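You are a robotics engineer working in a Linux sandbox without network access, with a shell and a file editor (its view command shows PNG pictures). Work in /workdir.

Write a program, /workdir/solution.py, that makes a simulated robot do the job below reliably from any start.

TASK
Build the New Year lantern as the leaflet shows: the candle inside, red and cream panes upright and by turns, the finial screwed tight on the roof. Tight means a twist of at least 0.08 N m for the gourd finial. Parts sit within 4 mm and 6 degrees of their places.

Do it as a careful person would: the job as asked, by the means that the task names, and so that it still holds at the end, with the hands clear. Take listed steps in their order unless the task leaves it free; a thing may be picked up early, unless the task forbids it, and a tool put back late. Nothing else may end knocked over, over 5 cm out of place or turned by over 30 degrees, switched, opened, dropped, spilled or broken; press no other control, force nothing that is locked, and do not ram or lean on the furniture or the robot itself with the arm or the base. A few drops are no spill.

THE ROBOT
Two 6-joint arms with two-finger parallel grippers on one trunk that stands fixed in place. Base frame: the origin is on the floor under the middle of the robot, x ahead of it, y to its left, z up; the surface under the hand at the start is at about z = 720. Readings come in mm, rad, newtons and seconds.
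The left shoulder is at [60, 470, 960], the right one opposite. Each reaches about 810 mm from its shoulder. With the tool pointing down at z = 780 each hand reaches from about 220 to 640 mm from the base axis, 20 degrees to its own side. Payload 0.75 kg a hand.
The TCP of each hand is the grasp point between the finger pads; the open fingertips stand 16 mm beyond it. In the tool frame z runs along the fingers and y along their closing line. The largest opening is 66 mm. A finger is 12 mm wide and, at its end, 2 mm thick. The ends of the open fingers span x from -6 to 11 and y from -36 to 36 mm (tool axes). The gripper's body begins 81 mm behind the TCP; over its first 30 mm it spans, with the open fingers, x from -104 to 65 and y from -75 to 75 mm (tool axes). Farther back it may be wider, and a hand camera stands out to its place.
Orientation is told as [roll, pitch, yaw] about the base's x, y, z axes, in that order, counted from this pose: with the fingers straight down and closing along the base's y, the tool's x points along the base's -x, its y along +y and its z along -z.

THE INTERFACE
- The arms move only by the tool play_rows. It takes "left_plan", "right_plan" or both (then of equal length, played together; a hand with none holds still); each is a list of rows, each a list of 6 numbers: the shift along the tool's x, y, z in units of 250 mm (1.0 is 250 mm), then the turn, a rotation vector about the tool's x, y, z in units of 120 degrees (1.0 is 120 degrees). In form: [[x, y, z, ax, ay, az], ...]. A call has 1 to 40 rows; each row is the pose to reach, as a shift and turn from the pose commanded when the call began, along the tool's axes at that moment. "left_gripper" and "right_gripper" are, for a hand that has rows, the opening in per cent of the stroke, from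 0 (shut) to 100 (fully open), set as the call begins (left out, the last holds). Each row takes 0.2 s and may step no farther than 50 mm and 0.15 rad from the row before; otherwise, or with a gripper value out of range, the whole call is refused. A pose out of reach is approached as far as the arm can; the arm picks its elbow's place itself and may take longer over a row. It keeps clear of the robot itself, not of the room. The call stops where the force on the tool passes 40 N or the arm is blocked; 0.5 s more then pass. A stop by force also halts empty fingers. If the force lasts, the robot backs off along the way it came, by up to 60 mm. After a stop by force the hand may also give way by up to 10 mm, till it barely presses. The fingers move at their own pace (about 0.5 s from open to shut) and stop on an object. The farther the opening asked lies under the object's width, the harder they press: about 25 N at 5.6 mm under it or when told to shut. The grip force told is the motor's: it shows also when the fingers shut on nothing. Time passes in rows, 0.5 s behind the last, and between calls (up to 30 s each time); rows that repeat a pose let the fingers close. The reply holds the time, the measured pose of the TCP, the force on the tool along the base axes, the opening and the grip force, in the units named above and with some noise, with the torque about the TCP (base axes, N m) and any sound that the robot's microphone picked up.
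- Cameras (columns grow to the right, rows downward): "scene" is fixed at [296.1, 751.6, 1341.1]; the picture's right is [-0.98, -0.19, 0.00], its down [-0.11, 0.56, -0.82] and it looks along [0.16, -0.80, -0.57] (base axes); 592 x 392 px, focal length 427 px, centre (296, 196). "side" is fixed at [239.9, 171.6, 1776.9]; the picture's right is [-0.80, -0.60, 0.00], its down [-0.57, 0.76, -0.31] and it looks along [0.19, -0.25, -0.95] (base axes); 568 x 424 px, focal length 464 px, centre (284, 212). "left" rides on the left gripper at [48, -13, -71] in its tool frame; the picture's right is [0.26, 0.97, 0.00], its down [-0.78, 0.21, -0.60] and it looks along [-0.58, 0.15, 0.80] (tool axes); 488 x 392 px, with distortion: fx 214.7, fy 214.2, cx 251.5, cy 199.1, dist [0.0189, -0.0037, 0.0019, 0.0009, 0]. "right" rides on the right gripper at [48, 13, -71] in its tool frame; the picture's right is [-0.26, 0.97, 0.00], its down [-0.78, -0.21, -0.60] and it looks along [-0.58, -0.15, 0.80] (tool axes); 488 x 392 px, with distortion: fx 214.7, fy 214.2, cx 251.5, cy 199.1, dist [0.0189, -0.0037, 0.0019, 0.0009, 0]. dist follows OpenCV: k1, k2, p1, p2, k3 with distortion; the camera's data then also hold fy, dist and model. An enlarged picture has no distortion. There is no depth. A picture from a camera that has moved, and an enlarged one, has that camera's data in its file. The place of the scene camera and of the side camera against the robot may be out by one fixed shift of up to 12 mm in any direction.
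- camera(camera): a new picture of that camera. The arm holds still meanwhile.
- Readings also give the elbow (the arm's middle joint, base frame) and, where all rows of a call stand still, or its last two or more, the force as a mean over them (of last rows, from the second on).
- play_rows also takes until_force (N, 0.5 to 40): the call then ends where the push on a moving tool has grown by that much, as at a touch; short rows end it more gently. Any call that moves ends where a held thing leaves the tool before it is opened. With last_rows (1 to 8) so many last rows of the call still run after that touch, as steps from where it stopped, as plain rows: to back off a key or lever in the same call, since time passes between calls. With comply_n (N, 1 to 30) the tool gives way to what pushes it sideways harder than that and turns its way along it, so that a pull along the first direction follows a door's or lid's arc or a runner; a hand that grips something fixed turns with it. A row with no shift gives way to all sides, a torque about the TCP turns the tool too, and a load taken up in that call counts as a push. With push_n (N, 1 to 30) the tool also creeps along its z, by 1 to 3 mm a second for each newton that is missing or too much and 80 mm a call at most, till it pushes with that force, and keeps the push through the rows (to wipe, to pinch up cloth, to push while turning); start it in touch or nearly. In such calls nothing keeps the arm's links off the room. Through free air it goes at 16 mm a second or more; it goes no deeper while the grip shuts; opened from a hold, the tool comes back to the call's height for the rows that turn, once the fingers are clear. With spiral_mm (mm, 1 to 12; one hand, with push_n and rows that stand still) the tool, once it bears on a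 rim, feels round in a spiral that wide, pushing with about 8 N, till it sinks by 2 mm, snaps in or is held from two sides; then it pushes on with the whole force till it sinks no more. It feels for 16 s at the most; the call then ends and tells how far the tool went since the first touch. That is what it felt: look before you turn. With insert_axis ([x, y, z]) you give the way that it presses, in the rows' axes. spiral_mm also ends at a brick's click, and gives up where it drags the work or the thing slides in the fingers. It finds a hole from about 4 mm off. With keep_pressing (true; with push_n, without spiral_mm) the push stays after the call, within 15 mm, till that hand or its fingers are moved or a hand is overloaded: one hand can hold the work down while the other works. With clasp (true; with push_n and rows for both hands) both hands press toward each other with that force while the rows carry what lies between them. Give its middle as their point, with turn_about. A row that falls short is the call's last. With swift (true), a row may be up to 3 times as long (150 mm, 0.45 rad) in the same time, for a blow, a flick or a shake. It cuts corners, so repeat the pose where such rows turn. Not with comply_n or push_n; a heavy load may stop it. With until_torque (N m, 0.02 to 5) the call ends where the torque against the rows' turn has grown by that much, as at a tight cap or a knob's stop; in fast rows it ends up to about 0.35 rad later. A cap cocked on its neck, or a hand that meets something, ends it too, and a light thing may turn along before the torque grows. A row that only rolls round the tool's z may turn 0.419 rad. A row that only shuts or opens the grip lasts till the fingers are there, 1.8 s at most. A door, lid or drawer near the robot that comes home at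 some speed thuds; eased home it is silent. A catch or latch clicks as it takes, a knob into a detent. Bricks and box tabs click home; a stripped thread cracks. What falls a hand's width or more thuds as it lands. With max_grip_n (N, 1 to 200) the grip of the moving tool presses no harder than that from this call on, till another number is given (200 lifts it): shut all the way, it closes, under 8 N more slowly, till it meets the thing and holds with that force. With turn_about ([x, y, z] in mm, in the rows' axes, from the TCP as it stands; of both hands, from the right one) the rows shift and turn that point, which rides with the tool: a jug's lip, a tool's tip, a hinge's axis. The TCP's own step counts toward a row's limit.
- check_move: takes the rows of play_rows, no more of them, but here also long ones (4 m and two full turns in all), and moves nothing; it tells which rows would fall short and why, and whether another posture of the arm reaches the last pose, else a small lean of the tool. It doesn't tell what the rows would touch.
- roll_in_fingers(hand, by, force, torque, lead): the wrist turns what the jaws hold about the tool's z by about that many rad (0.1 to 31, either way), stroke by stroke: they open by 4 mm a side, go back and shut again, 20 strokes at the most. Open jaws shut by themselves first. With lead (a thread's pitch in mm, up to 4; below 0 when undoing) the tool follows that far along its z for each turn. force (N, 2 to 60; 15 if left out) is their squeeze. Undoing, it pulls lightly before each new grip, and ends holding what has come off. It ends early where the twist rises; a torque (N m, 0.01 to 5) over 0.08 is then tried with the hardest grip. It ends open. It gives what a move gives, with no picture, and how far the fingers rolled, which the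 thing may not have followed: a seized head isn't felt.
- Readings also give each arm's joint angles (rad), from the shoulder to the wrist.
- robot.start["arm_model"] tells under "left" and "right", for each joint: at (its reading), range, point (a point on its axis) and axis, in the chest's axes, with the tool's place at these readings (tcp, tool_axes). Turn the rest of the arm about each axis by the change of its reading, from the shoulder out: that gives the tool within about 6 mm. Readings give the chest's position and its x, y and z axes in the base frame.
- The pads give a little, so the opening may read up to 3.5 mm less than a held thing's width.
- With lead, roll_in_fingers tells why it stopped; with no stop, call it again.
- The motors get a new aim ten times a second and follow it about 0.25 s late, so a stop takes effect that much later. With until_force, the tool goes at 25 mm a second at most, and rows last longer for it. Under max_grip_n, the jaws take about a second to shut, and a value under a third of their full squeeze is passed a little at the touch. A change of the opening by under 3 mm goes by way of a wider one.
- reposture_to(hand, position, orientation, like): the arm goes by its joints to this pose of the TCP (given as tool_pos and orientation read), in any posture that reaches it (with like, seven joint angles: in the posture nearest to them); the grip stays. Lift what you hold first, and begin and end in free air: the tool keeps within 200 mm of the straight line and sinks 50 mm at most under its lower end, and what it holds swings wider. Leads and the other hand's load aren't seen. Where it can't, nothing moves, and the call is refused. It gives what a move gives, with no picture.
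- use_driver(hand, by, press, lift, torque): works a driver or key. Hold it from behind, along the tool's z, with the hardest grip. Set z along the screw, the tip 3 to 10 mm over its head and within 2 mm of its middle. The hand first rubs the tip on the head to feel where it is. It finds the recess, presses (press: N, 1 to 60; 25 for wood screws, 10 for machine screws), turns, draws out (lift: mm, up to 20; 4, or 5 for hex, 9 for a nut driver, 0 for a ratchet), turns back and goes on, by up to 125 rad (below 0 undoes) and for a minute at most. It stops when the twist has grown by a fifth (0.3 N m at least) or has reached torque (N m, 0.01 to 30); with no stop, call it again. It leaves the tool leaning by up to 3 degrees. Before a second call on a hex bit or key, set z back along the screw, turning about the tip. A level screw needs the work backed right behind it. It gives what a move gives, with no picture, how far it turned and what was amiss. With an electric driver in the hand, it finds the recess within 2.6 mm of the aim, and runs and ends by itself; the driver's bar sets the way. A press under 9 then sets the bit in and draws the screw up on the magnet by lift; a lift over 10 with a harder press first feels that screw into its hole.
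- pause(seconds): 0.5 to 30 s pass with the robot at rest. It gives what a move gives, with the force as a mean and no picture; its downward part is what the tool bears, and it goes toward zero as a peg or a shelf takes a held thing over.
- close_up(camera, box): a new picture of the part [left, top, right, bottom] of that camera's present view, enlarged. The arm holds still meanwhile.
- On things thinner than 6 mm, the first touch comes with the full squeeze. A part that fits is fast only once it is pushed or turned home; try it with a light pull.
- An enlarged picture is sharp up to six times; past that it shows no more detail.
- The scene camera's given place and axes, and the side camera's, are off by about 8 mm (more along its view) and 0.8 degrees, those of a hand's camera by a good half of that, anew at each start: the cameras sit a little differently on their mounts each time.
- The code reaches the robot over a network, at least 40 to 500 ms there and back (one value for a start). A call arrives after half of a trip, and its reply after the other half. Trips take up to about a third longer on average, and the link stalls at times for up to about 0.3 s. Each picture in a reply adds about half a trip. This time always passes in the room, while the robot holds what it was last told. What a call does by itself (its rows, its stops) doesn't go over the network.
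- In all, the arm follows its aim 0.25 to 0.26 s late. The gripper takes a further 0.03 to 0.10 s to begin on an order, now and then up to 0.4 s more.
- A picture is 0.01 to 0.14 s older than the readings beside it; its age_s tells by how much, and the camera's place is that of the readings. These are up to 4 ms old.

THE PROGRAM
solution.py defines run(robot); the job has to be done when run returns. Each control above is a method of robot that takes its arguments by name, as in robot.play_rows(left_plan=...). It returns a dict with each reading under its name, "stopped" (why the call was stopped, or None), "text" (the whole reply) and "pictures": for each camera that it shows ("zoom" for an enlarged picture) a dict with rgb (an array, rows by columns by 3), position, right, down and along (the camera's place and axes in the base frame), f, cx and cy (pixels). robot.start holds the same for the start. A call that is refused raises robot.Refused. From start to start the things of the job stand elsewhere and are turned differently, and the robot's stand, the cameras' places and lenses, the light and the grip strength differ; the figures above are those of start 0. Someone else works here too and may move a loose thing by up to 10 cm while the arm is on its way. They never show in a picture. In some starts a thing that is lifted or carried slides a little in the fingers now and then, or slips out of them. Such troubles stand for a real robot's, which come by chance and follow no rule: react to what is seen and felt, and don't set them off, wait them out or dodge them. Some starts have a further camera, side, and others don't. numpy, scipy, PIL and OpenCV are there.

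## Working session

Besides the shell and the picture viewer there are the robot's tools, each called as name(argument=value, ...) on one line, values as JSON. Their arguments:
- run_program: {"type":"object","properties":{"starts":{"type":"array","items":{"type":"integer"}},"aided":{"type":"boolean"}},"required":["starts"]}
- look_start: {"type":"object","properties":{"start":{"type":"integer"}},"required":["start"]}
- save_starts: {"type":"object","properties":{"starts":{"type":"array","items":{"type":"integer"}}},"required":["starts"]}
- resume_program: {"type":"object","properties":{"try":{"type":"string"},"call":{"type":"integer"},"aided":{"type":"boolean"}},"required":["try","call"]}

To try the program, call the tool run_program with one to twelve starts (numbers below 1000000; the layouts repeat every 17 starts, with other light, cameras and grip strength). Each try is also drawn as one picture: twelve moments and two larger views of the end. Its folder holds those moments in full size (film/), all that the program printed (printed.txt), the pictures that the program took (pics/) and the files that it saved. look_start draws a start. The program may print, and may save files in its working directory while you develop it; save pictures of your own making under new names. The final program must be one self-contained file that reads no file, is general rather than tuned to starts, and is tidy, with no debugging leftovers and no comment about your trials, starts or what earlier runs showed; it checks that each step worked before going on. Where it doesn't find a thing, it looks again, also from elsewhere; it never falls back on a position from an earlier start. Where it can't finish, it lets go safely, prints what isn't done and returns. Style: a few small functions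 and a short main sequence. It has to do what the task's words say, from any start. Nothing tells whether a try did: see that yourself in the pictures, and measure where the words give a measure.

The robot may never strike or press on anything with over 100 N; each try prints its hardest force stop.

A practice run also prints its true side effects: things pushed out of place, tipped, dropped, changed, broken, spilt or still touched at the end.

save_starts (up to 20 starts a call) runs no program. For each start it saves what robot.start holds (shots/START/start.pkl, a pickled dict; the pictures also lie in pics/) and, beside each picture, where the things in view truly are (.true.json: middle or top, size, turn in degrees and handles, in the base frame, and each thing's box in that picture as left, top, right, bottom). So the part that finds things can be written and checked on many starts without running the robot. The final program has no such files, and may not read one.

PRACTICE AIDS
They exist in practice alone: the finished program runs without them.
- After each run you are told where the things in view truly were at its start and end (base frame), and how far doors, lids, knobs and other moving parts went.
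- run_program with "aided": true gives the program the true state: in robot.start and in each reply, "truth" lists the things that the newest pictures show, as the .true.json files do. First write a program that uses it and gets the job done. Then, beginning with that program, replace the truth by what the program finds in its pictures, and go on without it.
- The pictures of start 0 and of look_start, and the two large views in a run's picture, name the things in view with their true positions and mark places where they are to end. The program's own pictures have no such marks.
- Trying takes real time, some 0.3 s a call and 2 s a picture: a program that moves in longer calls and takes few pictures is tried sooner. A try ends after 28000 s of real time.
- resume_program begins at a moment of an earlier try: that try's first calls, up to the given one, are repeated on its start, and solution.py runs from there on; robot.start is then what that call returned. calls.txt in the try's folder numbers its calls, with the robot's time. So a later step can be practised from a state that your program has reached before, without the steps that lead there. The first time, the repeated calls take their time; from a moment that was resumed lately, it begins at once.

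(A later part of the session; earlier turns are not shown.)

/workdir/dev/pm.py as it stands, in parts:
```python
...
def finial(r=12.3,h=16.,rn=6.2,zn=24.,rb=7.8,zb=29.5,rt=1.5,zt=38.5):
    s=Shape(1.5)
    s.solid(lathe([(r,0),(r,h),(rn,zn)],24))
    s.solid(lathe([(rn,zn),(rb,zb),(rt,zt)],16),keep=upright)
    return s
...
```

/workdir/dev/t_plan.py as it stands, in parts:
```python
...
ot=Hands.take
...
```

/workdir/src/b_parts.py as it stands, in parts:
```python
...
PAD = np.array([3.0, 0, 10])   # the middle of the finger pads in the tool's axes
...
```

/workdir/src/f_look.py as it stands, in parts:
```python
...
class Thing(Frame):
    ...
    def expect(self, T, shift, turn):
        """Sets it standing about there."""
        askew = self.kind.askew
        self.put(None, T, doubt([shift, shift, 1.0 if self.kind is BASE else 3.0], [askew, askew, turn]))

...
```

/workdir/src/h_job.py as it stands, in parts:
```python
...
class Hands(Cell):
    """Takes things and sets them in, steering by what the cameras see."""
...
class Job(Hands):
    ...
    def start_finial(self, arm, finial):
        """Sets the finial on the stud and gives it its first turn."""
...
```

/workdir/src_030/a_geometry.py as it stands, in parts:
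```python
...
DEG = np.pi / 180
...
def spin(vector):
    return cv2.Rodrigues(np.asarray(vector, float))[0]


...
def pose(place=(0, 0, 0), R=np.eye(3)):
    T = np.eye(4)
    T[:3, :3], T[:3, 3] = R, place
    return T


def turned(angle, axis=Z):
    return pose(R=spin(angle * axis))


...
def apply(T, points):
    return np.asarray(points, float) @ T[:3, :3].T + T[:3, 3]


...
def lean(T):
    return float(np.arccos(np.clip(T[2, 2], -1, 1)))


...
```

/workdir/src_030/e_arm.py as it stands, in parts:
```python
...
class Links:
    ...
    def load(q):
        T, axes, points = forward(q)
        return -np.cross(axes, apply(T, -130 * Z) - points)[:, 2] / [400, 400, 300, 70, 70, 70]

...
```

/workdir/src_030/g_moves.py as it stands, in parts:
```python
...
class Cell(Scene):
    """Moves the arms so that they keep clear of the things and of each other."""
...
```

View /workdir/tmp/ov.png

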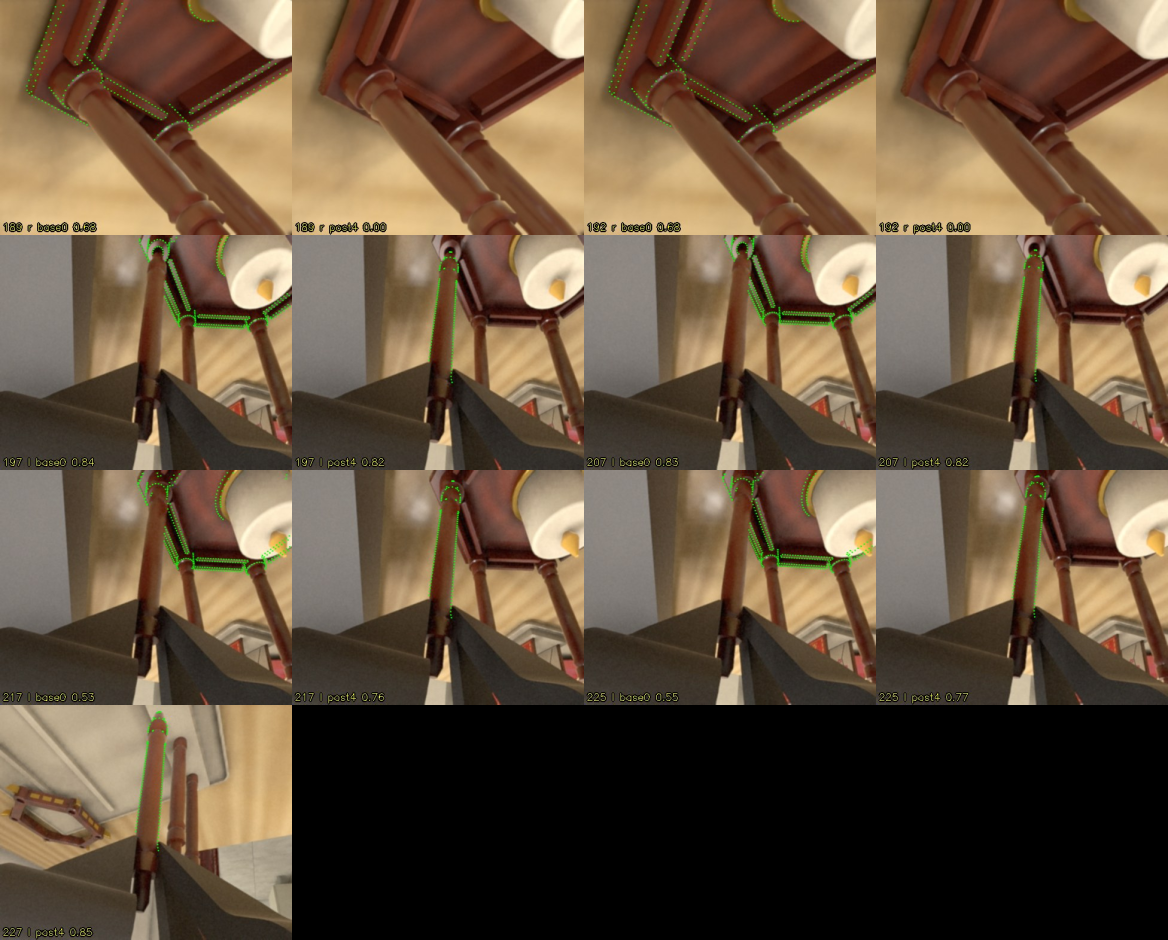

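View /workdir/runs/032_start57/film.png

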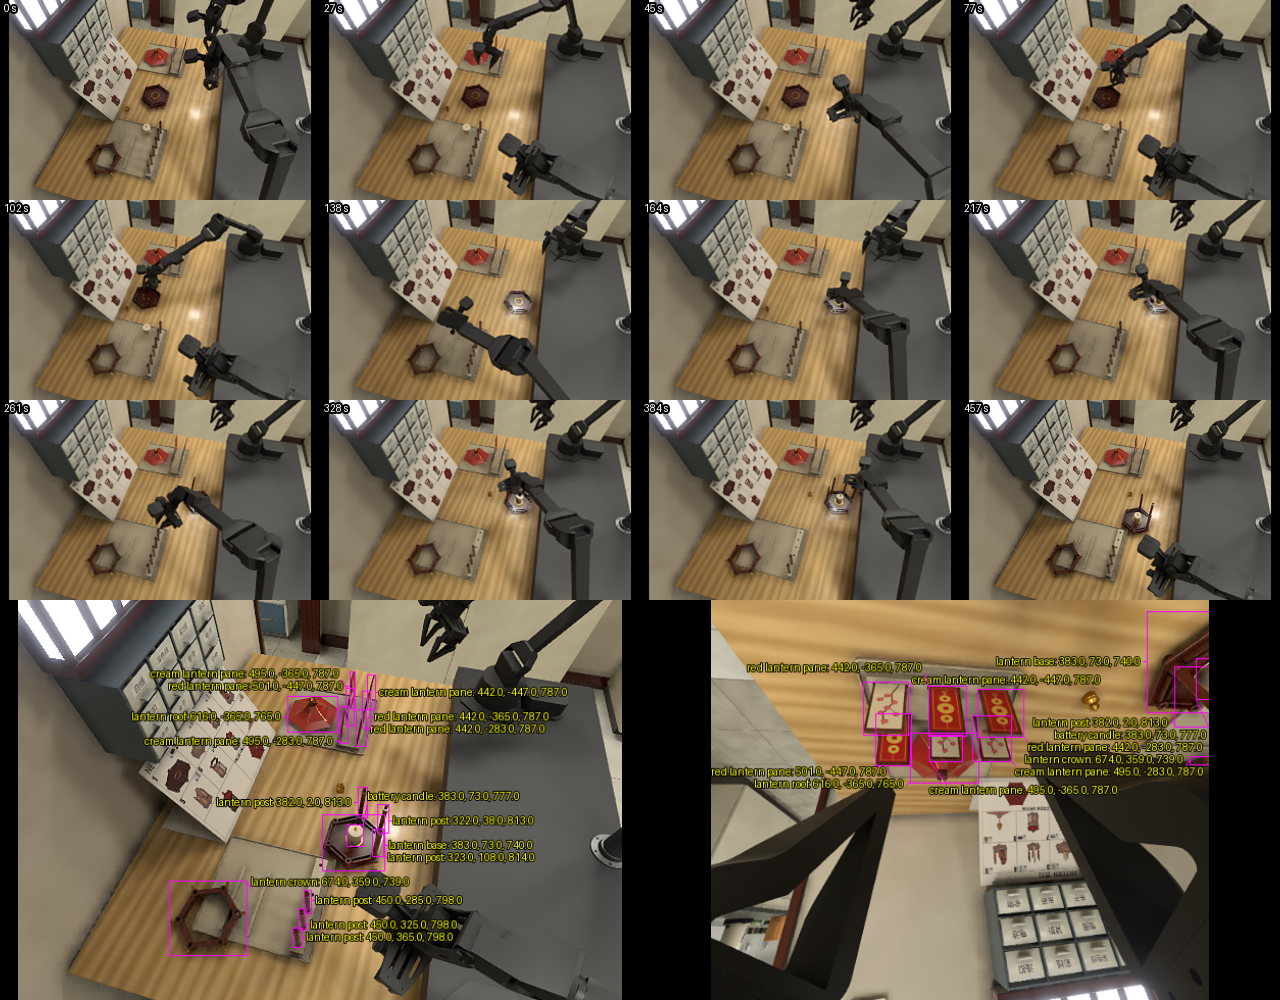

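```bash
cd /workdir; for r in 030_start44 032_start48 032_start46; do echo == $r; grep "FIT\|pressed\|release at\| left \|FAILED\|STEP" runs/$r/log.txt | sed -n '/put_panes/,/put_crown/p' | cut -c1-150; done
```

```text
== 030_start44
[267 468 1133] STEP put_panes
[268 473 1139] FIT red pane10
[286 506 1209]   pressed True [ 0.4 -0.7  0.2] [ 0.  -0.1  0.1] force [5.0, 5.4, 1.6]
[286 506 1209]   release at [ 0.4 -0.7  0.2] [ 0.  -0.1  0.1]
[293 513 1227]   left True [-0.4 -0.2  0.7] [ 0.4  0.4 -0.1] middle [ 0.04 -0.64  0.67]
[293 513 1227] FITTED True red pane10 at [342.89 -39.21 801.83] in host [52.3  29.91 20.67] off 0.4 lean 0.5
[293 513 1227] FIT red pane8
[318 555 1302]   pressed True [0.2 0.1 0.3] [ 0.2 -0.  -0.1] force [-1.0, -3.3, 0.4]
[318 555 1302]   release at [0.2 0.1 0.3] [ 0.2 -0.  -0.1]
[325 562 1315]   left True [-0.4  0.   0. ] [ 0.3  0.6 -0.5] middle [ 0.26 -0.34  0.04]
[325 562 1315] FITTED True red pane8 at [236.87 -38.42 801.31] in host [-52.82  30.53  20.04] off 0.4 lean 0.7
[325 562 1315] FIT red pane9
[344 603 1383]   pressed True [-0.3  0.4 -0.3] [ 0.   0.2 -0.1] force [-0.3, -3.6, -1.4]
[344 603 1383]   release at [-0.3  0.4 -0.3] [ 0.   0.2 -0.1]
[351 610 1404]   left True [-0.4  0.2 -0.3] [-0.6  0.5  0. ] middle [ 0.08  0.87 -0.28]
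[351 610 1404] FITTED True red pane9 at [ 290.87 -128.31  801.13] in host [  0.19 -60.18  19.73] off 0.5 lean 0.8
[351 610 1404] FIT cream pane13
[370 651 1486]   pressed True [-0.6  0.4  0.3] [ 0.1 -0.1 -0. ] force [-1.1, -0.8, -0.2]
[370 651 1486]   release at [-0.6  0.4  0.3] [ 0.1 -0.1 -0. ]
[377 658 1511]   left True [-0.2 -0.3  0.6] [-0.3 -0.3 -0.2] middle [-0.51  0.04  0.65]
[377 658 1511] FITTED True cream pane13 at [289.3   -6.45 802.15] in host [-0.29 60.82 20.65] off 0.3 lean 0.4
[377 658 1511] FIT cream pane11
[395 694 1588]   pressed True [ 0.2  0.9 -0.1] [ 0.1 -0.2 -0.1] force [4.6, 7.3, 2.8]
[395 694 1588]   release at [ 0.2  0.9 -0.1] [ 0.1 -0.2 -0.1]
[408 713 1629]   left True [-0.1 -0.   0.2] [-0.2  0.5 -0.1] middle [0.43 0.24 0.16]
[408 713 1629] FITTED True cream pane11 at [342.96 -97.52 801.6 ] in host [ 52.42 -30.28  20.16] off 0.1 lean 0.5
[408 713 1629] FIT cream pane12
[426 748 1686]   pressed False [5.1 0.6 7.4] [ 0.3 -0.9 -0.1] force [3.2, 7.2, 11.2]
[436 758 1716]   pressed False [3.4 0.4 6.5] [ 0.4 -0.6 -0.2] force [-1.2, -7.1, 5.2]
[447 769 1743]   pressed False [3.1 0.2 5. ] [ 0.3 -0.6 -0.2] force [0.2, 1.7, 6.2]
[458 781 1767]   pressed True [2.8 0.2 3.3] [ 0.1 -0.4 -0. ] force [2.4, 4.2, 8.4]
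[460 784 1772]   release at [2.5 0.8 3.3] [ 0.3 -0.4 -0.2]
[473 802 1806]   left True [-0.2 -0.1  0.8] [-0.6  0.5  0. ] middle [0.35 0.47 0.78]
[473 802 1806] FITTED True cream pane12 at [237.56 -97.41 802.4 ] in host [-52.57 -30.52  20.79] off 0.2 lean 0.7
[473 802 1806] STEP put_crown
== 032_start48
[265 557 802] STEP put_panes
[266 563 812] FIT red pane9
[290 616 892]   pressed True [-1.   0.3  0.9] [ 0.   0.1 -0.1] force [-1.9, -2.6, 0.5]
[290 616 892]   release at [-1.   0.3  0.9] [ 0.   0.1 -0.1]
[297 625 912]   left True [-0.4 -0.4  0.3] [-0.7  0.4 -0.2] middle [0.11 0.36 0.33]
[297 625 912] FITTED True red pane9 at [320.51 -21.79 801.79] in host [52.62 30.81 20.33] off 0.5 lean 0.8
[297 625 912] FIT red pane8
[316 675 987]   pressed True [-0.4  0.  -0.1] [ 0.1  0.1 -0. ] force [0.7, 2.7, 2.0]
[316 675 987]   release at [-0.4  0.  -0.1] [ 0.1  0.1 -0. ]
[323 683 1006]   left True [ 0.  0. -0.] [ 0.   0.7 -0.3] middle [ 0.83  0.03 -0.02]
[323 683 1006] FITTED True red pane8 at [ 320.52 -126.54  801.78] in host [  0.04 -60.66  19.98] off 0.1 lean 0.7
[323 683 1006] FIT red pane10
[342 734 1099]   pressed True [0.8 0.4 0.9] [ 0.2 -0.1  0.1] force [1.3, 5.0, 1.1]
[342 734 1099]   release at [0.8 0.4 0.9] [ 0.2 -0.1  0.1]
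[349 742 1127]   left True [-0.4  0.2  0.1] [0.2 2.  0.1] middle [1.84 0.07 0.01]
[349 742 1127] FITTED True red pane10 at [230.97 -73.32 801.78] in host [-52.69  30.69  20.05] off 0.4 lean 2.0
[349 742 1127] FIT cream pane12
[368 788 1210]   pressed False [2.4 1.2 5.7] [ 0.6 -0.4  0.1] force [-6.9, -9.4, 1.2]
[378 802 1244]   pressed False [2.5 0.5 4.4] [ 0.2 -0.3 -0.1] force [4.6, 5.5, 5.3]
[388 816 1279]   pressed True [2.  0.1 1.5] [ 0.2 -0.3 -0.2] force [5.4, 6.3, 5.6]
[390 820 1289]   release at [1.4 0.7 1.4] [ 0.2 -0.3 -0.1]
[397 828 1313]   left True [0.5 0.2 0.7] [ 0.5 -0.1 -0.1] middle [ 0.33 -0.28  0.7 ]
[397 828 1313] FITTED True cream pane12 at [350.65 -73.46 802.27] in host [ 53.01 -30.35  20.7 ] off 0.5 lean 0.5
[397 828 1313] FIT cream pane11
[418 879 1381]   pressed True [-1.3  0.8  0.6] [ 0.1  0.2 -0. ] force [-0.3, 0.7, 2.0]
[420 882 1390]   release at [-0.6  0.9  0.5] [0.  0.2 0. ]
[435 908 1439]   left True [0.  0.7 0.4] [-0.   0.2  0.2] middle [0.25 0.75 0.43]
[435 908 1439] FITTED True cream pane11 at [260.18 -20.63 802.03] in host [ 0.71 60.59 20.44] off 0.7 lean 0.2
[435 908 1439] FIT cream pane13
[453 954 1518]   pressed True [ 0.8 -0.4  1.3] [-0.1 -0.3  0. ] force [0.6, -0.5, -0.1]
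[455 958 1527]   release at [ 2.3 -0.4  1.2] [ 0.  -0.4 -0.1]
[462 966 1551]   left True [-0.2 -0.1  0.4] [ 0.6  0.1 -0.1] middle [-0.11 -0.69  0.44]
[462 966 1551] FITTED True cream pane13 at [ 260.18 -126.49  802.23] in host [-52.6  -30.48  20.44] off 0.2 lean 0.6
[500 1041 1671] STEP put_crown
== 032_start46
[243 439 698] STEP put_panes
[244 443 703] FIT red pane9
[265 480 767]   pressed False [1.7 1.8 5.7] [ 0.3 -0.5 -0. ] force [-2.9, -1.0, 1.4]
[282 498 807]   pressed True [ 0.3 -0.2  0.7] [ 0.1 -0.2 -0.1] force [-2.9, -3.3, -1.2]
[282 498 807]   release at [ 0.3 -0.2  0.7] [ 0.1 -0.2 -0.1]
[297 519 839]   left True [0.2 0.  0.4] [ 0.3 -0.9  0.1] middle [-0.83 -0.35  0.35]
[297 519 839] FITTED True red pane9 at [347.73 -55.61 801.83] in host [  0.01 -60.77  20.36] off 0.2 lean 1.0
[297 519 839] FIT red pane8
[317 558 907]   pressed True [-0.  -0.2 -0. ] [-0.1  0.1  0.1] force [-2.5, -6.5, -2.1]
[317 558 907]   release at [-0.  -0.2 -0. ] [-0.1  0.1  0.1]
[324 565 924]   left True [ 0.2 -0.6  0.1] [0.2 0.4 0.2] middle [ 0.63 -0.81  0.06]
[324 565 924] FITTED True red pane8 at [247.09 -28.32 801.84] in host [52.   30.71 20.06] off 0.6 lean 0.4
[324 565 924] FIT red pane10
[345 610 1000]   pressed True [-1.2 -0.4 -0.4] [-0.   0.1 -0.1] force [1.8, 3.5, 1.7]
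[345 610 1000]   release at [-1.2 -0.4 -0.4] [-0.   0.1 -0.1]
[352 617 1017]   left True [ 0.2 -0.5 -0.3] [-0.  -0.5 -0. ] middle [-0.34 -0.5  -0.29]
[352 617 1017] FITTED True red pane10 at [ 274.25 -128.28  801.67] in host [-52.42  30.89  19.71] off 0.6 lean 0.5
[352 617 1017] FIT cream pane12
[372 662 1094]   pressed True [-0.7 -0.3  0.7] [0.1 0.3 0.1] force [1.9, 2.9, 1.1]
[372 662 1094]   release at [-0.7 -0.3  0.7] [0.1 0.3 0.1]
[386 682 1147]   left True [ 0.3 -0.3  0.7] [-0.   0.1 -0. ] middle [ 0.41 -0.29  0.67]
[386 682 1147] FITTED True cream pane12 at [305.82 -12.07 802.64] in host [ 52.44 -29.9   20.67] off 0.4 lean 0.2
[386 682 1147] FIT cream pane11
[406 723 1234]   pressed True [-0.3 -0.1  0.3] [-0.1 -0.   0. ] force [1.5, 2.1, 2.2]
[406 723 1234]   release at [-0.3 -0.1  0.3] [-0.1 -0.   0. ]
[420 744 1279]   left True [-0.  -0.   0.3] [0.1 0.5 0.1] middle [ 0.52 -0.14  0.33]
[420 744 1279] FITTED True cream pane11 at [ 333.79 -113.76  802.27] in host [-52.49 -30.27  20.33] off 0.0 lean 0.5
[420 744 1279] FIT cream pane13
[439 782 1361]   pressed True [1.  1.6 0.4] [ 0.  -0.  -0.1] force [2.2, 4.3, 5.5]
[441 785 1369]   release at [1.6 1.9 0.5] [ 0.1 -0.3 -0.1]
[454 804 1402]   left True [-0.3  0.4  0.7] [-0.2  0.4 -0.1] middle [0.12 0.57 0.71]
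[454 804 1402] FITTED True cream pane13 at [232.45 -85.46 802.89] in host [ 0.36 60.9  20.71] off 0.5 lean 0.4
[484 853 1487] STEP put_crown
```

```bash
cd /workdir; sed -n '/STEP put_finial/,$p' runs/032_start50/log.txt | grep -v "^  \|thing \|move " | cut -c1-190 | head -60
```

```text
[492 900 1514] STEP put_finial
[493 906 1520]   travel r [ 300. -380. 1030.] err [ 0.2  0.5 -0. ] [-0.1 -0.   0. ] q [ 0.38 -0.43  2.1  -0.01  1.01  0.03] cpu 0.1
[494 910 1526]   travel l [ 300.  380. 1030.] err [-1.  -0.2 -1.9] [ 0.  -0.4 -0.1] q [-0.37 -0.42  2.07  0.05  1.1  -0.01] cpu 0.1
[495 916 1532]   travel l [ 205.  131. 1086.] err [ 0.3  0.2 -1.1] [ 0.  -0.1 -0.1] q [-1.17 -0.25  1.93  0.04  0.67  0.  ] cpu 0.1
[495 916 1533] TAKE finial16 at [458.24 -55.15 721.17] cost 2.11
[495 916 1533]   plan r tilt 0 z 10 q [ 0.81  1.28  0.63 -0.01  1.22  1.07] goal [290.96 -74.   953.6 ] [ 1.05  0.56  1.16 -0.01  1.42  0.  ]
[496 925 1542]   travel r [458. -55. 795.] err [-1.   0.2 -0.2] [ 0.1 -0.2 -0.2] q [ 0.82  1.2   0.63 -0.02  1.28  1.1 ] cpu 0.2
[497 925 1543]     measure r finial16 score 0.02 amount 71 f 1069 moved [ 0.1 -0.2  0.2] [-0. -0. -0.] sd [1.9 1.3 1.9] [0.6 0.6 0.3]
[498 925 1544]     measure r finial16 score 0.03 amount 72 f 977 moved [0.6 0.  0.2] [-0. -0.  0.] sd [5.4 5.2 1.9] [0.6 0.6 0.3]
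[498 925 1544] FIND AGAIN finial16 [458.24 -55.15 721.17]
[499 931 1550]   travel r [ 365. -144.  977.] err [-0.7  0.6  0. ] [-0.1 -0.3 -0.3] q [ 0.84  0.26  1.66 -0.02  0.76  0.05] cpu 0.2
[499 931 1550] STATE saved 499
[500 931 1552]  guesses right finial 0 []
[500 931 1552] STATE saved 500
[501 931 1553]  guesses right finial 0 []
[502 937 1558]   travel r [518.  66. 885.] err [-1.5 -0.4 -0.6] [ 0.1 -0.1  0.1] q [ 0.88  1.07  0.82 -0.04  0.38  0.07] cpu 0.1
[502 937 1558] STATE saved 502
[503 937 1560]  guesses right finial 0 []
[503 937 1560] STATE saved 503
[504 937 1561]  guesses right finial 0 []
[505 939 1563]   travel r [530. -15. 925.] err [-0.6  2.2  0.2] [-0.2 -0.1 -0.1] q [ 0.79  0.91  0.88 -0.02  0.68  0.05] cpu 0.1
[505 939 1563] STATE saved 505
[506 939 1564]  guesses right finial 0 []
[506 939 1564] STATE saved 506
[507 939 1565]  guesses right finial 0 []
[508 943 1568]   travel r [490. 111. 932.] err [-2.4 -0.9 -1.6] [ 0.2 -0.4  0.1] q [ 0.95  1.1   0.58 -0.05  0.57  0.07] cpu 0.1
[508 943 1568] STATE saved 508
[509 943 1570]  guesses right finial 0 []
[509 943 1570] STATE saved 509
[510 943 1571]  guesses right finial 0 []
[511 947 1575]   travel r [377. -58. 978.] err [0.2 0.  0.1] [ 0.  -0.1 -0.2] q [ 0.94  0.61  1.09 -0.02  1.19  0.04] cpu 0.1
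[511 947 1575] STATE saved 511
[512 947 1576]  guesses right finial 0 []
[512 947 1577] STATE saved 512
[513 947 1578]  guesses right finial 0 []
[514 951 1581]   travel r [ 422. -179.  977.] err [-0.9  0.3 -0.4] [ 0.1  0.1 -0. ] q [ 0.57  0.38  1.49  0.35  0.96 -0.9 ] cpu 0.1
[514 951 1581] STATE saved 514
[515 951 1583]  guesses right finial 4 [0.7  0.58 0.41 0.15]
[516 951 1584]   confirm finial [402.5 -42.5 723. ] True 0.73 [402.65 -42.05 723.03] 
[516 951 1584] STATE saved 516
[516 951 1584] FOUND AGAIN [402.65 -42.05 723.03]
[517 957 1590]   travel r [ 300. -380. 1030.] err [0.9 0.1 0.4] [ 0.1 -0.   0. ] q [ 0.38 -0.43  2.1  -0.02  1.01  0.04] cpu 0.1
[518 962 1595]   travel l [ 300.  380. 1030.] err [-0.3  0.3 -0.2] [-0.1  0.  -0.1] q [-0.37 -0.41  2.07  0.05  1.1  -0.01] cpu 0.1
[518 962 1624] TAKE finial16 at [402.65 -42.05 723.03] cost 4.31
[518 962 1624]   plan r tilt 38 z 11 q [ 0.66  1.25  0.85  0.7   1.23 -2.  ] goal [ 468.9  -118.09  720.  ] [ 0.47  1.19  0.98  0.74  1.13 -2.01]
[518 962 1628] FAILED Traceback (most recent call last):
<run_path>.Trouble: no free way for the right arm

[518 962 1628] STATE saved 518
[518 962 1628] STATE saved 518
[518 962 1628] STEP put_finial
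[519 993 1656]   travel r [ 300. -380. 1030.] err [-0.2  0.4 -1.5] [ 0.  -0.3  0. ] q [ 0.38 -0.44  2.1  -0.01  1.01  0.04] cpu 0.0
[519 993 1687] TAKE finial16 at [402.65 -42.05 723.03] cost 4.31
[519 993 1687]   plan r tilt 38 z 11 q [ 0.66  1.25  0.85  0.7   1.23 -2.  ] goal [ 468.9  -118.09  720.  ] [ 0.47  1.19  0.98  0.74  1.13 -2.01]
[519 993 1690] FAILED Traceback (most recent call last):
<run_path>.Trouble: no free way for the right arm

[519 993 1690] STATE saved 519
[519 993 1690] STATE saved 519
[519 993 1690] STEP withdraw
```

```bash
cd /workdir; cat dev/offline.py dev/t_fall.py; grep -h -B0 "FIND AGAIN\|FOUND AGAIN" runs/02[389]*/log.txt runs/03*/log.txt | cut -c1-90 | paste - - | awk '{$1=$1};1' | cut -c1-170; cat src/b_parts.py | sed -n 1,113p
```

```text
import sys,glob,pickle,time,json
sys.path.insert(0,'/workdir/dev')
for _p in sorted(glob.glob('/workdir/src/*.py')): exec(open(_p).read())
from sheet import *
np.set_printoptions(precision=2,suppress=True,linewidth=200)
def six(e): return '%s %s' % (e[:3].round(1), (e[3:] / DEG).round(1))
class Fake:
    Refused=KeyError
    def close_up(s,camera,box):
        p=dict(s.pic); k=488/(box[2]-box[0])
        if k!=1:
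            M=np.array([[k,0,-box[0]*k+(k-1)/2],[0,k,-box[1]*k+(k-1)/2]]); p['rgb']=cv2.warpAffine(p['rgb'],M,(488,392),flags=cv2.INTER_CUBIC)
            p['f']*=k; p['cx']=(p['cx']-box[0])*k; p['cy']=(p['cy']-box[1])*k
        return {'pictures':{'zoom':p}}
def pic(run,n):
    f=zooms('/workdir/runs/'+run)[n]; p=json.load(open(f+'.json')); p['rgb']=np.ascontiguousarray(cv2.imread(f+'.png')[:,:,::-1]); return p
def restore(run,n):
    st=pickle.load(open('/workdir/runs/%s/state_%d.pkl'%(run,n),'rb')); robot=Fake(); robot.start=st['start']; s=Job(robot); F=s.known.frames
    s.known.P = st['P']; s.__dict__.update(st['extra'])
    for f, d in zip(F, st['frames']):
        f.__dict__.update(d)
        if 'parent' in d: f.parent = None if d['parent'] is None else F[d['parent']]
    for t, (found, rack) in zip(s.things, st['things']): t.found, t.rack = found, t.kind.rack if rack else None
    for t, d in zip(s.things, st.get('more', ())): t.__dict__.update(d)
    for a, d in zip(s.arms, st['arms']):
        a.__dict__.update(d); a.held = None if d['held'] is None else F[d['held']]
    return s
def true_things(n):
    out={}
    for f in glob.glob('/workdir/shots/%d/**/*.true.json'%(n%17),recursive=True):
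        d=json.load(open(f))
        for t in (d if isinstance(d,list) else d['things']): out[tuple(t['centre'])]=t
    return list(out.values())
"""offline: can a fallen finial be rescued? t_fall.py layout built(0/1)"""
import sys; n,built=int(sys.argv[1]),int(sys.argv[2]); pts=eval(sys.argv[3]); sys.argv=['x']
exec(open('/workdir/dev/t_plan.py').read())
Hands.take=lambda s,arm,t,plan,*a,**k:(setattr(arm,'want',t.kind.widths[0]-1),LOG.append('%s%.0f/%.1f'%(arm.side[0],180-lean(plan.grasp)/DEG,plan.cost) if plan.cost<np.inf else 'inf'),ot(s,arm,t,plan,*a,**k))[2]
Cell.travel=otr
LOG=[]
class R: start=pickle.load(open(f'/workdir/shots/{n}/start.pkl','rb')); Refused=KeyError
J=Job(R); tt=truth(n)
for t in J.things:
    if t.kind is FINIAL: t.expect(pose((*FIN[n],722)),1,1); continue
    m=next(x for x in tt if all(w in x['name'] for w in t.kind.name.split())); tt.remove(m)
    t.expect(pose((*m['centre'][:2],m['centre'][2]-m['size'][2]/2))@turned((m['yaw']+90*('pane' in m['name']))*DEG),1,1)
for step in STEPS[:8 if built else 3]: getattr(J,step)()
J.withdraw(); q=[a.links.read.copy() for a in J.arms]
for p in pts:
    for yaw in range(0,360,45):
        for a,qq in zip(J.arms,q): a.links.read=qq.copy(); a.held=None
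        J.finial.kind=FALLEN; J.finial.expect(pose((*p,720))@turned(yaw*DEG),1,1); J.finial.found=True; LOG.clear(); t0=time.time()
        try: J.fetch_finial(); r='ok'
        except Trouble as e: r=str(e)
        print(p,yaw,r,LOG,'cpu %.0f'%(time.time()-t0),flush=True)
[50 98 145] FIND AGAIN base0 [535.56 2.43 719.17] --
[53 104 156] FOUND AGAIN [479.54 -32.42 719.77] --
[50 94 135] FIND AGAIN base0 [535.75 -53.89 719.46] --
[53 100 146] FOUND AGAIN [483.25 -34.94 719.89] --
[101 203 442] FIND AGAIN finial16 [518.13 -57.99 766.71] --
[129 245 539] FOUND AGAIN [607.41 -16.93 723.25] --
[133 263 579] FIND AGAIN finial16 [607.41 -16.93 723.25] --
[162 306 704] FOUND AGAIN [608.46 -18.2 722.98] --
[166 323 740] FIND AGAIN finial16 [608.46 -18.2 722.98] --
[196 368 852] FOUND AGAIN [607.31 -16.24 722.96] --
[200 385 887] FIND AGAIN finial16 [607.31 -16.24 722.96] --
[229 428 998] FOUND AGAIN [608.4 -19.3 722.61] --
[233 445 1036] FIND AGAIN finial16 [608.4 -19.3 722.61] --
[263 490 1201] FOUND AGAIN [612.57 -18.01 722.47] --
[267 507 1237] FIND AGAIN finial16 [612.57 -18.01 722.47] --
[296 552 1351] FOUND AGAIN [608.5 -19.52 722.56] --
[300 569 1395] FIND AGAIN finial16 [608.5 -19.52 722.56] --
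[328 613 1502] FOUND AGAIN [607.76 -18.97 722.66] --
[334 633 1535] FIND AGAIN finial16 [607.76 -18.97 722.66] --
[363 678 1626] FOUND AGAIN [608.47 -18.4 723.17] --
[367 695 1653] FIND AGAIN finial16 [608.47 -18.4 723.17] --
[396 739 1743] FOUND AGAIN [608.28 -18.29 722.88] --
[400 756 1773] FIND AGAIN finial16 [608.28 -18.29 722.88] --
[429 799 1863] FOUND AGAIN [608.78 -19.19 722.91] --
[433 816 1890] FIND AGAIN finial16 [608.78 -19.19 722.91] --
[462 859 1976] FOUND AGAIN [608.79 -18.53 723.3 ] --
[466 876 2004] FIND AGAIN finial16 [608.79 -18.53 723.3 ] --
[495 920 2094] FOUND AGAIN [608.63 -18.13 722.92] --
[499 937 2125] FIND AGAIN finial16 [608.63 -18.13 722.92] --
[528 980 2233] FOUND AGAIN [608.25 -17.8 722.98] --
[532 998 2261] FIND AGAIN finial16 [608.25 -17.8 722.98] --
[561 1041 2370] FOUND AGAIN [608.5 -18.79 722.73] --
[487 827 2230] FIND AGAIN roof15 [ 645.1 -341.56 725.76] --
[490 832 2241] FOUND AGAIN [ 601.94 -307.46 725.65] --
[476 815 2099] FIND AGAIN crown14 [687.47 335.99 778.14] --
[479 819 2112] FOUND AGAIN [695.52 347.44 729.27] --
[502 829 2272] FIND AGAIN roof15 [ 625.19 -312.89 725.44] --
[505 834 2285] FOUND AGAIN [ 608.34 -288.06 725.58] --
[90 164 423] FIND AGAIN finial16 [666.01 115.34 721.85] --
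[93 168 431] FOUND AGAIN [606.46 100.11 722.31] --
[458 762 1656] FIND AGAIN roof15 [ 621.95 -351.31 770.48] --
[461 766 1664] FOUND AGAIN [ 621.33 -348.7 725.49] --
[101 0 352] FIND AGAIN finial16 [518.13 -57.99 766.71] --
[106 206 365] FOUND AGAIN [606.42 -14.66 720.72] --
[156 352 661] FIND AGAIN finial16 [480.04 -24.69 764.48] --
[161 357 677] FOUND AGAIN [477.59 -49.1 721.41] --
[215 492 907] FIND AGAIN finial16 [502.58 56.09 763.47] --
[221 498 919] FOUND AGAIN [506.56 34.66 721.6 ] --
[254 592 1042] FIND AGAIN finial16 [ 464.19 -108.13 764.69] --
[259 597 1054] FOUND AGAIN [438.36 -53.8 722. ] --
[310 732 1297] FIND AGAIN finial16 [425.13 57.38 762.38] --
[316 736 1308] FOUND AGAIN [362.46 67.7 720.36] --
[100 211 293] FIND AGAIN finial16 [669.79 167.79 724.34] --
[103 217 300] FOUND AGAIN [675.59 237.86 724.7 ] --
[47 90 119] FIND AGAIN base0 [529.42 -43.29 719.45] --
[50 95 129] FOUND AGAIN [ 551.18 -111.45 719.71] --
[498 925 1544] FIND AGAIN finial16 [458.24 -55.15 721.17] --
[516 951 1584] FOUND AGAIN [402.65 -42.05 723.03] --
[98 170 268] FIND AGAIN finial16 [668.99 112.94 722.99] --
[101 174 274] FOUND AGAIN [612.77 107.35 722.54] --
[78 134 212] FIND AGAIN candle1 [522.65 223.62 771.32] --
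[87 146 232] FOUND AGAIN [521.84 229.43 724.18] --
[493 871 1551] FIND AGAIN roof15 [ 630.55 -335.07 772.3 ] --
[496 875 1560] FOUND AGAIN [ 629.02 -336.19 725.09] --
[47 77 125] FIND AGAIN base0 [537.16 -55.08 719.37] --
[50 81 134] FOUND AGAIN [584.81 -36.1 719.86]


# ---------------------------------------------------------------- the parts and the gripper

SOCKET = 70.0          # from the lantern's axis to a post
SLOT = 60.62           # from the lantern's axis to a pane
PAD = np.array([3.0, 0, 10])   # the middle of the finger pads in the tool's axes


def base_shape():
    s = Shape()
    s.solid(lathe([(86, 13.6), (86, 19.4)], 6))
    for k in range(6):
        corner, side = turned(k * SIXTH), turned((k + 0.5) * SIXTH)
        s.solid(apply(corner, lathe([(8.34, 19.4), (8.34, 38)], 24, (SOCKET, 0))), above(20))
        s.mark(apply(corner, circle(4.11, 38, 16, (SOCKET, 0))), sign=-1, weight=2)
        for wall in (SLOT - 6.89, SLOT + 3.89):
            s.solid(apply(side, block([wall, wall + 3], [-25.1, 25.1], [19.4, 34.44])),
                    lambda a, b: min(a[2], b[2]) > 20, weight=0.5)
    s.mark(circle(23.22, 26.8), sign=1)
    s.mark(circle(19.75, 26.8), sign=-1)
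    return s


def candle_shape():
    s = Shape(2)
    s.solid(lathe([(19, 0), (19, 52.5)]))
    s.solid(lathe([(1.8, 52.5), (4.65, 59.2), (0.6, 73)], 12), upright, weight=2)
    return s


def post_shape():
    s = Shape(2)
    for end in pose(), pose((0, 0, 144), spin(np.pi * X)):
        for profile in [(1.9, 0), (3.76, 4.5), (3.76, 17)], [(6.2, 17), (6.2, 25), (5, 27)]:
            level = apply(end, profile[0][1] * Z)[2]
            s.solid(apply(end, lathe(profile, 16)), lambda a, b: upright(a, b) or abs(a[2] - level) < 0.01)
        s.solid(apply(end, lathe([(5, 27), (6.14, 30), (5.42, 33)], 16)), upright)
    s.solid(lathe([(5.42, 33), (5.42, 111)], 16), upright, weight=0.6)
    return s


def pane_shape(coins):
    s = Shape()
    s.solid(block([-2.5, 2.5], [-24.85, 24.85], [0, 124]))
    for face in (turned(way) @ pose((2.5, 0, 0), np.c_[Y, Z, X]) for way in (0, np.pi)):
        frames = [(21.6, 16, 120, 1)] + [(18.65, 20.4, 116.8, 1), (17.6, 21.5, 115.7, -1)] * coins
        for y, low, high, sign in frames:
            corners = [[-y, low, 0], [y, low, 0], [y, high, 0], [-y, high, 0]]
            s.mark(apply(face, corners), face[:3, 2], sign=sign, weight=0.6 if coins else 1)
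        for radius, z in [(8.7, 95), (12.5, 71.5), (8.7, 48.1)] * coins:
            s.mark(apply(face, circle(radius, 0, 24, (0, z))), face[:3, 2], sign=1)
    return s


def crown_shape():
    s = Shape()
    for k in range(6):
        corner, side = turned(k * SIXTH), turned((k + 0.5) * SIXTH)
        s.solid(apply(corner, lathe([(9.2, 0), (9.2, 18)], 24, (SOCKET, 0))))
        s.mark(apply(corner, circle(5, 18, 16, (SOCKET, 0))), sign=-1, weight=2)
        tab = np.vstack([block([78], [-2.7, 2.7], [3, 12.4]), block([92.2], [-2.7, 2.7], [7.3, 16.7])])
        s.solid(apply(corner, tab), weight=0.4)
        s.solid(apply(side, block([SLOT - 5.9, SLOT + 5.9], [-29, 29], [1.3, 17.8])), lambda a, b: length(a - b) > 20)
    return s


def roof_shape():
    s = Shape()
    tiers = [(88, 13), (57.5, 22.8), (34.7, 35.1), (14, 54.8)]
    s.solid(lathe([(60, 0), (60, 13)], 6), None)
    s.mark(circle(*tiers[0], 6))
    for low, high in zip(tiers, tiers[1:]):
        s.solid(lathe([low, high], 6), None)
        for k in range(6):
            for way in -1, 1:
                rib = apply(turned(k * SIXTH), [[r, 0.77 * way, z + 1] for r, z in (low, high)])
                s.line(*rib[::way], Z, Z, sign=1, weight=0.5)
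    s.solid(lathe([(11.7, 54.8), (11.7, 68.6)], 24), above(56), weight=2)
    s.solid(lathe([(3, 68.6), (3, 80), (2, 81)], 12), above(70), weight=2)
    return s


def finial_shape(T):
    """The finial at pose T."""
    s, body, knob = Shape(1.5), [(12.3, 0), (12.4, 16.6), (11.9, 18.2), (6.3, 24.5)], [(6.3, 24.5), (8.2, 29.2), (7.9, 31.3), (2.2, 38.6)]
    s.solid(apply(T, lathe(body, 24)), lambda *ends: apply(inv(T), ends)[:, 2].min() < 24)
    s.solid(apply(T, lathe(knob, 16)), lambda *ends: upright(*apply(inv(T), ends)))
    return s


@lru_cache(None)
def gripper_shape(opening, camera_side=0):
    """The hand in the tool's axes; with a camera_side (1 or -1), the camera's case too."""
    s = Shape(2)
    for way in -1, 1:
        def finger(points):
            return (points + [0, opening / 2, 0]) * [1, way, 1]
        wedge = np.vstack([block([-1.8, 8.2], [-0.1, 1.55], [15.45]), block([-22.2, 18.6], [5.75, 27], [-39.4])])
        s.solid(finger(wedge), above(0), sign=-1)
        knuckle = [block([-22, 22], [6, 28], [-39.4]), block([-27, 33], [7, 30], [-47, -66]), block([-24, 24], [9, 40], [-95])]
        s.solid(finger(np.vstack(knuckle)), None)
    s.solid(np.vstack([block([-26, 22], [-75, 75], [-81, -105]), block([-35, 30], [-25, 25], [-81, -215])]), None)
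    s.solid(block([-104, -35], [-23, 23], [-88, -132]), None)
    if camera_side:
        s.solid(block([30, 65], [2 * camera_side, 26 * camera_side], [-68, -94]), None)
    return s


def solid_shape(points):
    s = Shape()
    s.solid(points, None)
    return s
```

```bash
cd /workdir; cat dev/t_plan.py | head -80; cat src/a_geometry.py | sed -n '/class Shape/,$p'
```

```text
"""offline planning on all layouts with a perfect robot: t_plan.py [-v] [site=x,y] [base=x,y] [fin=x,y] N..."""
import sys,glob,pickle,time,json
for p in sorted(glob.glob('/workdir/src/*.py')): exec(open(p).read())
np.set_printoptions(precision=2,suppress=True,linewidth=200)
V='-v' in sys.argv
OPT={a.split('=')[0]:eval(a.split('=')[1]) for a in sys.argv[1:] if '=' in a}
if 'site' in OPT: SITE[:2,3]=OPT['site']
def truth(n):
    out={}
    for f in glob.glob(f'/workdir/shots/{n}/pics/*.true.json'):
        for t in json.load(open(f))['things']: out[tuple(t['centre'])]=t
    return list(out.values())
ROWS=[0]; WORST={}
def follow(s,path,opening=None,free=True,**k):
    bad=[q for q in path if not(q[1]<1.41 and 0.25<q[2]<2.65 and abs(q[3])<3 and 0.1<q[4]<2.15 and abs(q[5])<2.95)]
    if bad: print('   LIMIT',s.side,s.held and s.held.kind.name,len(bad),bad[len(bad)//2])
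    ROWS[0]+=len(path)+5
    s.links.read=path[-1].copy()
    if opening is not None: s.width=opening
Arm.follow=follow; Arm.anchor=lambda s:None
Arm.roll=Arm.bear=lambda *a,**k:None; Job.screw_down=lambda *a:True
def grip(s,o,**k): s.width=o if o else s.want
Arm.grip=grip
Scene.look=lambda s,arm,t,*a,**k:[t,*a]; Scene.look_at_fingers=lambda s,a:True
def search(s,arm,kinds):
    for t in s.all(*kinds): t.found=True
Scene.search=search
ot=Hands.take
def take(s,arm,t,plan,*a,**k):
    arm.want=t.kind.widths[0]-1
    if plan.cost<np.inf:
        WORST[t.kind.name]=max(WORST.get(t.kind.name,0),plan.cost); G=plan.grasp
        if V or plan.cost>3 or t.kind in (BASE,FINIAL): print('   grasp',arm.side,t.kind.name,t.pose[:2,3].round(),'->',plan.goal[:2,3].round(),'cost %.2f'%plan.cost,'tilt %.0f z %.0f'%(180-lean(G)/DEG,apply(G,PAD)[2]),'q',arm.joints(t.pose@G),arm.joints(plan.goal@G),'gap %.0f %.0f'%(s.gaps(arm,t.pose@G,t.kind.opening,t).min(),s.gaps(arm,plan.goal@G,t.kind.opening,t).min()))
    return ot(s,arm,t,plan,*a,**k)
Hands.take=take
otr=Cell.travel
def tr(s,arm,B,*a,**k):
    t=time.time(); r=ROWS[0]; otr(s,arm,B,*a,**k)
    if arm.held: WORST['near '+arm.held.kind.name]=min(WORST.get('near '+arm.held.kind.name,99),s.gaps(arm,B,loaded=True)[-6:-4].min())
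    if V or time.time()-t>6: print('      travel',arm.side,B[:3,3].round(),'rows',ROWS[0]-r,'q',arm.links.read,'cpu %.1f'%(time.time()-t))
Cell.travel=tr
FIN={0:(666,114),1:(662,192),2:(743,245),4:(670,263),5:(758,294),6:(669,62),7:(677,220),9:(745,267),10:(681,193),12:(674,161),13:(672,75),15:(675,170),16:(675,257)}
STEPS=OPT.get('steps') or ['get_ready','draw_base_near','put_candle','fetch_finial','put_posts','put_panes','put_crown','put_roof','put_finial','withdraw']
for n in [int(a) for a in sys.argv[1:] if a.isdigit()]:
    class R: start=pickle.load(open(f'/workdir/shots/{n}/start.pkl','rb')); Refused=KeyError
    J=Job(R); tt=truth(n); ROWS[0]=0; t0=time.time(); WORST.clear()
    for t in J.things:
        if t.kind is FINIAL:
            y0=np.mean([x['centre'][1] for x in truth(n) if 'post' in x['name']])-315; t.expect(pose((*OPT.get('fin',FIN.get(n,(680,y0+220))),722)),1,1); continue
        m=next(x for x in tt if all(w in x['name'] for w in t.kind.name.split())); tt.remove(m)
        if t.kind is BASE and 'base' in OPT: m['centre'][:2]=OPT['base']
        t.expect(pose((*m['centre'][:2],m['centre'][2]-m['size'][2]/2))@turned((m['yaw']+90*('pane' in m['name']))*DEG),1,1)
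    try:
        for step in STEPS:
            if V: print(step)
            getattr(J,step)()
        print(n,'ok rows',ROWS[0],'cpu %.0f'%(time.time()-t0),{k:round(float(v),1) for k,v in WORST.items()})
    except Trouble as e: print(n,'TROUBLE',step,e)
class Shape:
    """Convex solids, which hide what lies behind them, and sample points on their edges.

    A row holds a point, its edge's direction, the normals of the two faces that meet there,
    whether it shows as a crease, the sign of the step in brightness across it, and a weight.
    """

    def __init__(self, step=2.5):
        self.step, self.solids, self.wires, self.rows = step, [], [], np.zeros((0, 15))

    def line(self, a, b, n1, n2, crease=True, sign=0, weight=1.0):
        a, b = np.asarray(a, float), np.asarray(b, float)
        n = max(1, round(length(b - a) / self.step))
        rest = np.r_[unit(b - a), n1, n2, crease, sign, weight * length(b - a) / n / self.step]
        points = a + (np.arange(n)[:, None] + 0.5) / n * (b - a)
        self.rows = np.vstack([self.rows, np.c_[points, np.tile(rest, (n, 1))]])

    def solid(self, points, keep=lambda a, b: True, **style):
        hull = ConvexHull(points)
        middle = points.mean(0)
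        radius = np.linalg.norm(points - middle, axis=1).max()
        self.solids.append((np.unique(hull.equations.round(5), axis=0), middle, radius))
        for i, (corners, neighbours) in enumerate(zip(hull.simplices, hull.neighbors)):
            for k, j in enumerate(neighbours):
                n1, n2 = hull.equations[i, :3], hull.equations[j, :3]
                a, b = points[np.delete(corners, k)]
                if j > i and n1 @ n2 < 0.9999:
                    self.wires.append(np.linspace(a, b, 2 + int(length(b - a) / 6)))
                    if keep and keep(a, b):
                        self.line(a, b, n1, n2, n1 @ n2 < 0.8, **style)

    def mark(self, points, normal=Z, **style):
        """A closed line drawn on a face, anticlockwise; sign 1 is brighter within."""
        for a, b in zip(points, np.roll(points, -1, 0)):
            self.line(a, b, normal, normal, **style)

    @cached_property
    def cloud(self):
        """Points some 6 mm apart on all edges."""
        points = np.vstack(self.wires)
        return points[np.unique(np.round(points / 6), axis=0, return_index=True)[1]]

    @cached_property
    def ball(self):
        middle = (self.cloud.min(0) + self.cloud.max(0)) / 2
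        return middle, np.linalg.norm(self.cloud - middle, axis=1).max() + 4

    def hides(self, points, eye, grow=0.0):
        hidden, rays = np.zeros(len(points), bool), eye - points
        ways = unit(rays)

        def passing(middle, radius):
            arm = middle - points
            return (arm * arm).sum(1) - (arm * ways).sum(1) ** 2 < (radius + 2 * grow + 1) ** 2

        for planes, middle, radius in self.solids if passing(*self.ball).any() else ():
            near = np.flatnonzero(passing(middle, radius) & ~hidden)
            rate = rays[near] @ planes[:, :3].T + 1e-12
            t = -(points[near] @ planes[:, :3].T + planes[:, 3] - grow) / rate
            enter, leave = np.where(rate < 0, t, 0).max(1), np.where(rate >= 0, t, 1).min(1)
            hidden[near] = np.maximum(enter, 0) < np.minimum(leave, 1)
        return hidden

    def gap(self, other, T, far=40.0):
        """About how far the other shape, at pose T in this one's axes, keeps from it; far at most."""
        gap = far
        if length(apply(T, other.ball[0]) - self.ball[0]) < self.ball[1] + other.ball[1] + far:
            for shape, points in (self, apply(T, other.cloud)), (other, apply(inv(T), self.cloud)):
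                for planes, middle, radius in shape.solids:
                    near = points[((points - middle) ** 2).sum(1) < (radius + far) ** 2]
                    gap = (near @ planes[:, :3].T + planes[:, 3]).max(1).min(initial=gap)
        return gap


def above(z):
    return lambda a, b: max(a[2], b[2]) > z


def upright(a, b):
    return abs(a[2] - b[2]) > 0.01
```

```bash
cd /workdir; cat > dev/t_near.py <<'E'
"""offline: can a finial that was moved with the lantern built be fetched? t_near.py 'points'"""
import sys; pts=eval(sys.argv[1]); yaw=float(sys.argv[2]) if len(sys.argv)>2 else None; sys.argv=['x']
exec(open('/workdir/dev/t_plan.py').read())
Hands.take=lambda s,arm,t,plan,*a,**k:(setattr(arm,'want',t.kind.widths[0]-1),LOG.append('%s t%.0f z%.0f c%.1f'%(arm.side[0],180-lean(plan.grasp)/DEG,apply(plan.grasp,PAD)[2],plan.cost) if plan.cost<np.inf else 'inf'),ot(s,arm,t,plan,*a,**k))[2]
Cell.travel=otr
LOG=[]
st=pickle.load(open('/workdir/runs/032_start50/state_518.pkl','rb'))
class R: start=st['start']; Refused=KeyError
J=Job(R); F=J.known.frames
for f, d in zip(F, st['frames']):
    f.__dict__.update(d)
    if 'parent' in d: f.parent = None if d['parent'] is None else F[d['parent']]
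for t in J.things: t.found=True
if yaw is not None: J.base.T=J.base.T@turned(yaw*DEG)
q=[a.links.read.copy() for a in J.arms]; c=J.base.pose[:3,3]
for r,a in pts:
    p=c+spin(a*DEG*Z)@(r*X)
    for arm,qq in zip(J.arms,q): arm.links.read=qq.copy(); arm.held=None; arm.width=66
    J.finial.expect(pose((*p[:2],721)),1,1); J.finial.found=True; LOG.clear(); t0=time.time()
    try: J.start_finial(J.right,J.finial); res='ok'
    except Trouble as e: res=str(e)
    print(r,a,p[:2].round(),res,LOG,'cpu %.0f'%(time.time()-t0),flush=True)
E
(python3 dev/t_near.py '[(r,a) for r in (105,118) for a in (-30,-15,0,15,30)]' > tmp/n1.txt 2>&1 &  python3 dev/t_near.py '[(r,a) for r in (135,155) for a in (-30,-15,0,15,30)]' > tmp/n2.txt 2>&1; wait); cat tmp/n1.txt tmp/n2.txt
```

```text
Still running in the background as job /tmp/bash_jobs.1000/6f837bea6168 (pid 14177).
```

```bash
cd /workdir; cat tmp/n1.txt tmp/n2.txt; top -bn1 | head -12
```

```text
105 -30 [ 382. -126.] the finial could not be fetched ['r t44 z11 c5.0', 'r t44 z11 c5.0', 'r t44 z11 c5.0', 'r t44 z11 c5.0', 'r t44 z11 c5.0', 'r t44 z11 c5.0', 'r t44 z11 c5.0', 'r t44 z11 c5.0', 'r t44 z11 c5.0', 'r t44 z11 c5.0'] cpu 299
105 -15 [ 393. -101.] the finial could not be fetched ['r t44 z11 c5.3', 'r t44 z11 c5.3', 'r t44 z11 c5.3', 'r t44 z11 c5.3', 'r t44 z11 c5.3', 'r t44 z11 c5.3', 'r t44 z11 c5.3', 'r t44 z11 c5.3', 'r t44 z11 c5.3', 'r t44 z11 c5.3'] cpu 313
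135 -30 [ 408. -141.] ok ['r t0 z10 c1.9'] cpu 2
135 -15 [ 422. -109.] ok ['r t0 z10 c1.6'] cpu 5
135 0 [426. -74.] ok ['r t0 z10 c1.6'] cpu 2
135 15 [422. -39.] ok ['r t0 z10 c1.8'] cpu 4
135 30 [408.  -6.] ok ['r t0 z10 c3.4'] cpu 3
155 -30 [ 426. -151.] ok ['r t0 z10 c1.4'] cpu 2
155 -15 [ 441. -114.] ok ['r t0 z10 c1.4'] cpu 4
155 0 [446. -74.] ok ['r t0 z10 c1.4'] cpu 3
155 15 [441. -34.] ok ['r t0 z10 c2.9'] cpu 2
155 30 [426.   4.] the finial could not be fetched ['l t44 z11 c4.6', 'l t44 z11 c4.6', 'l t44 z11 c4.6', 'l t44 z11 c4.6', 'l t44 z11 c4.6', 'l t44 z11 c4.6', 'l t44 z11 c4.6', 'l t44 z11 c4.6', 'l t44 z11 c4.6', 'l t44 z11 c4.6'] cpu 276
top - 03:05:41 up 18:10,  0 users,  load average: 1.00, 1.11, 0.82
Tasks: 83 total, 2 running, 81 sleep, 0 d-sleep, 0 stopped, 0 zombie
%Cpu(s): 47.9 us,  2.1 sy,  0.0 ni, 39.6 id,  2.1 wa,  0.0 hi,  0.0 si,  8.3 st 
MiB Mem :   3984.7 total,   3489.8 free,    445.2 used,    343.1 buff/cache     
MiB Swap:      0.0 total,      0.0 free,      0.0 used.   3539.5 avail Mem 

  PID USER      PR  NI    VIRT    RES    SHR S  %CPU  %MEM     TIME+ COMMAND
14181 agent     20   0  475180  88944  46604 R  98.5   2.2  10:02.59 python3.13
    1 root      10 -10   67704  14972   9900 S   0.0   0.4   4:21.88 process_a+
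    2 root      20   0       0      0      0 S   0.0   0.0   0:00.01 kthreadd
    3 root      20   0       0      0      0 S   0.0   0.0   0:00.00 pool_work+
    4 root       0 -20       0      0      0 I   0.0   0.0   0:00.00 kworker/R+
```

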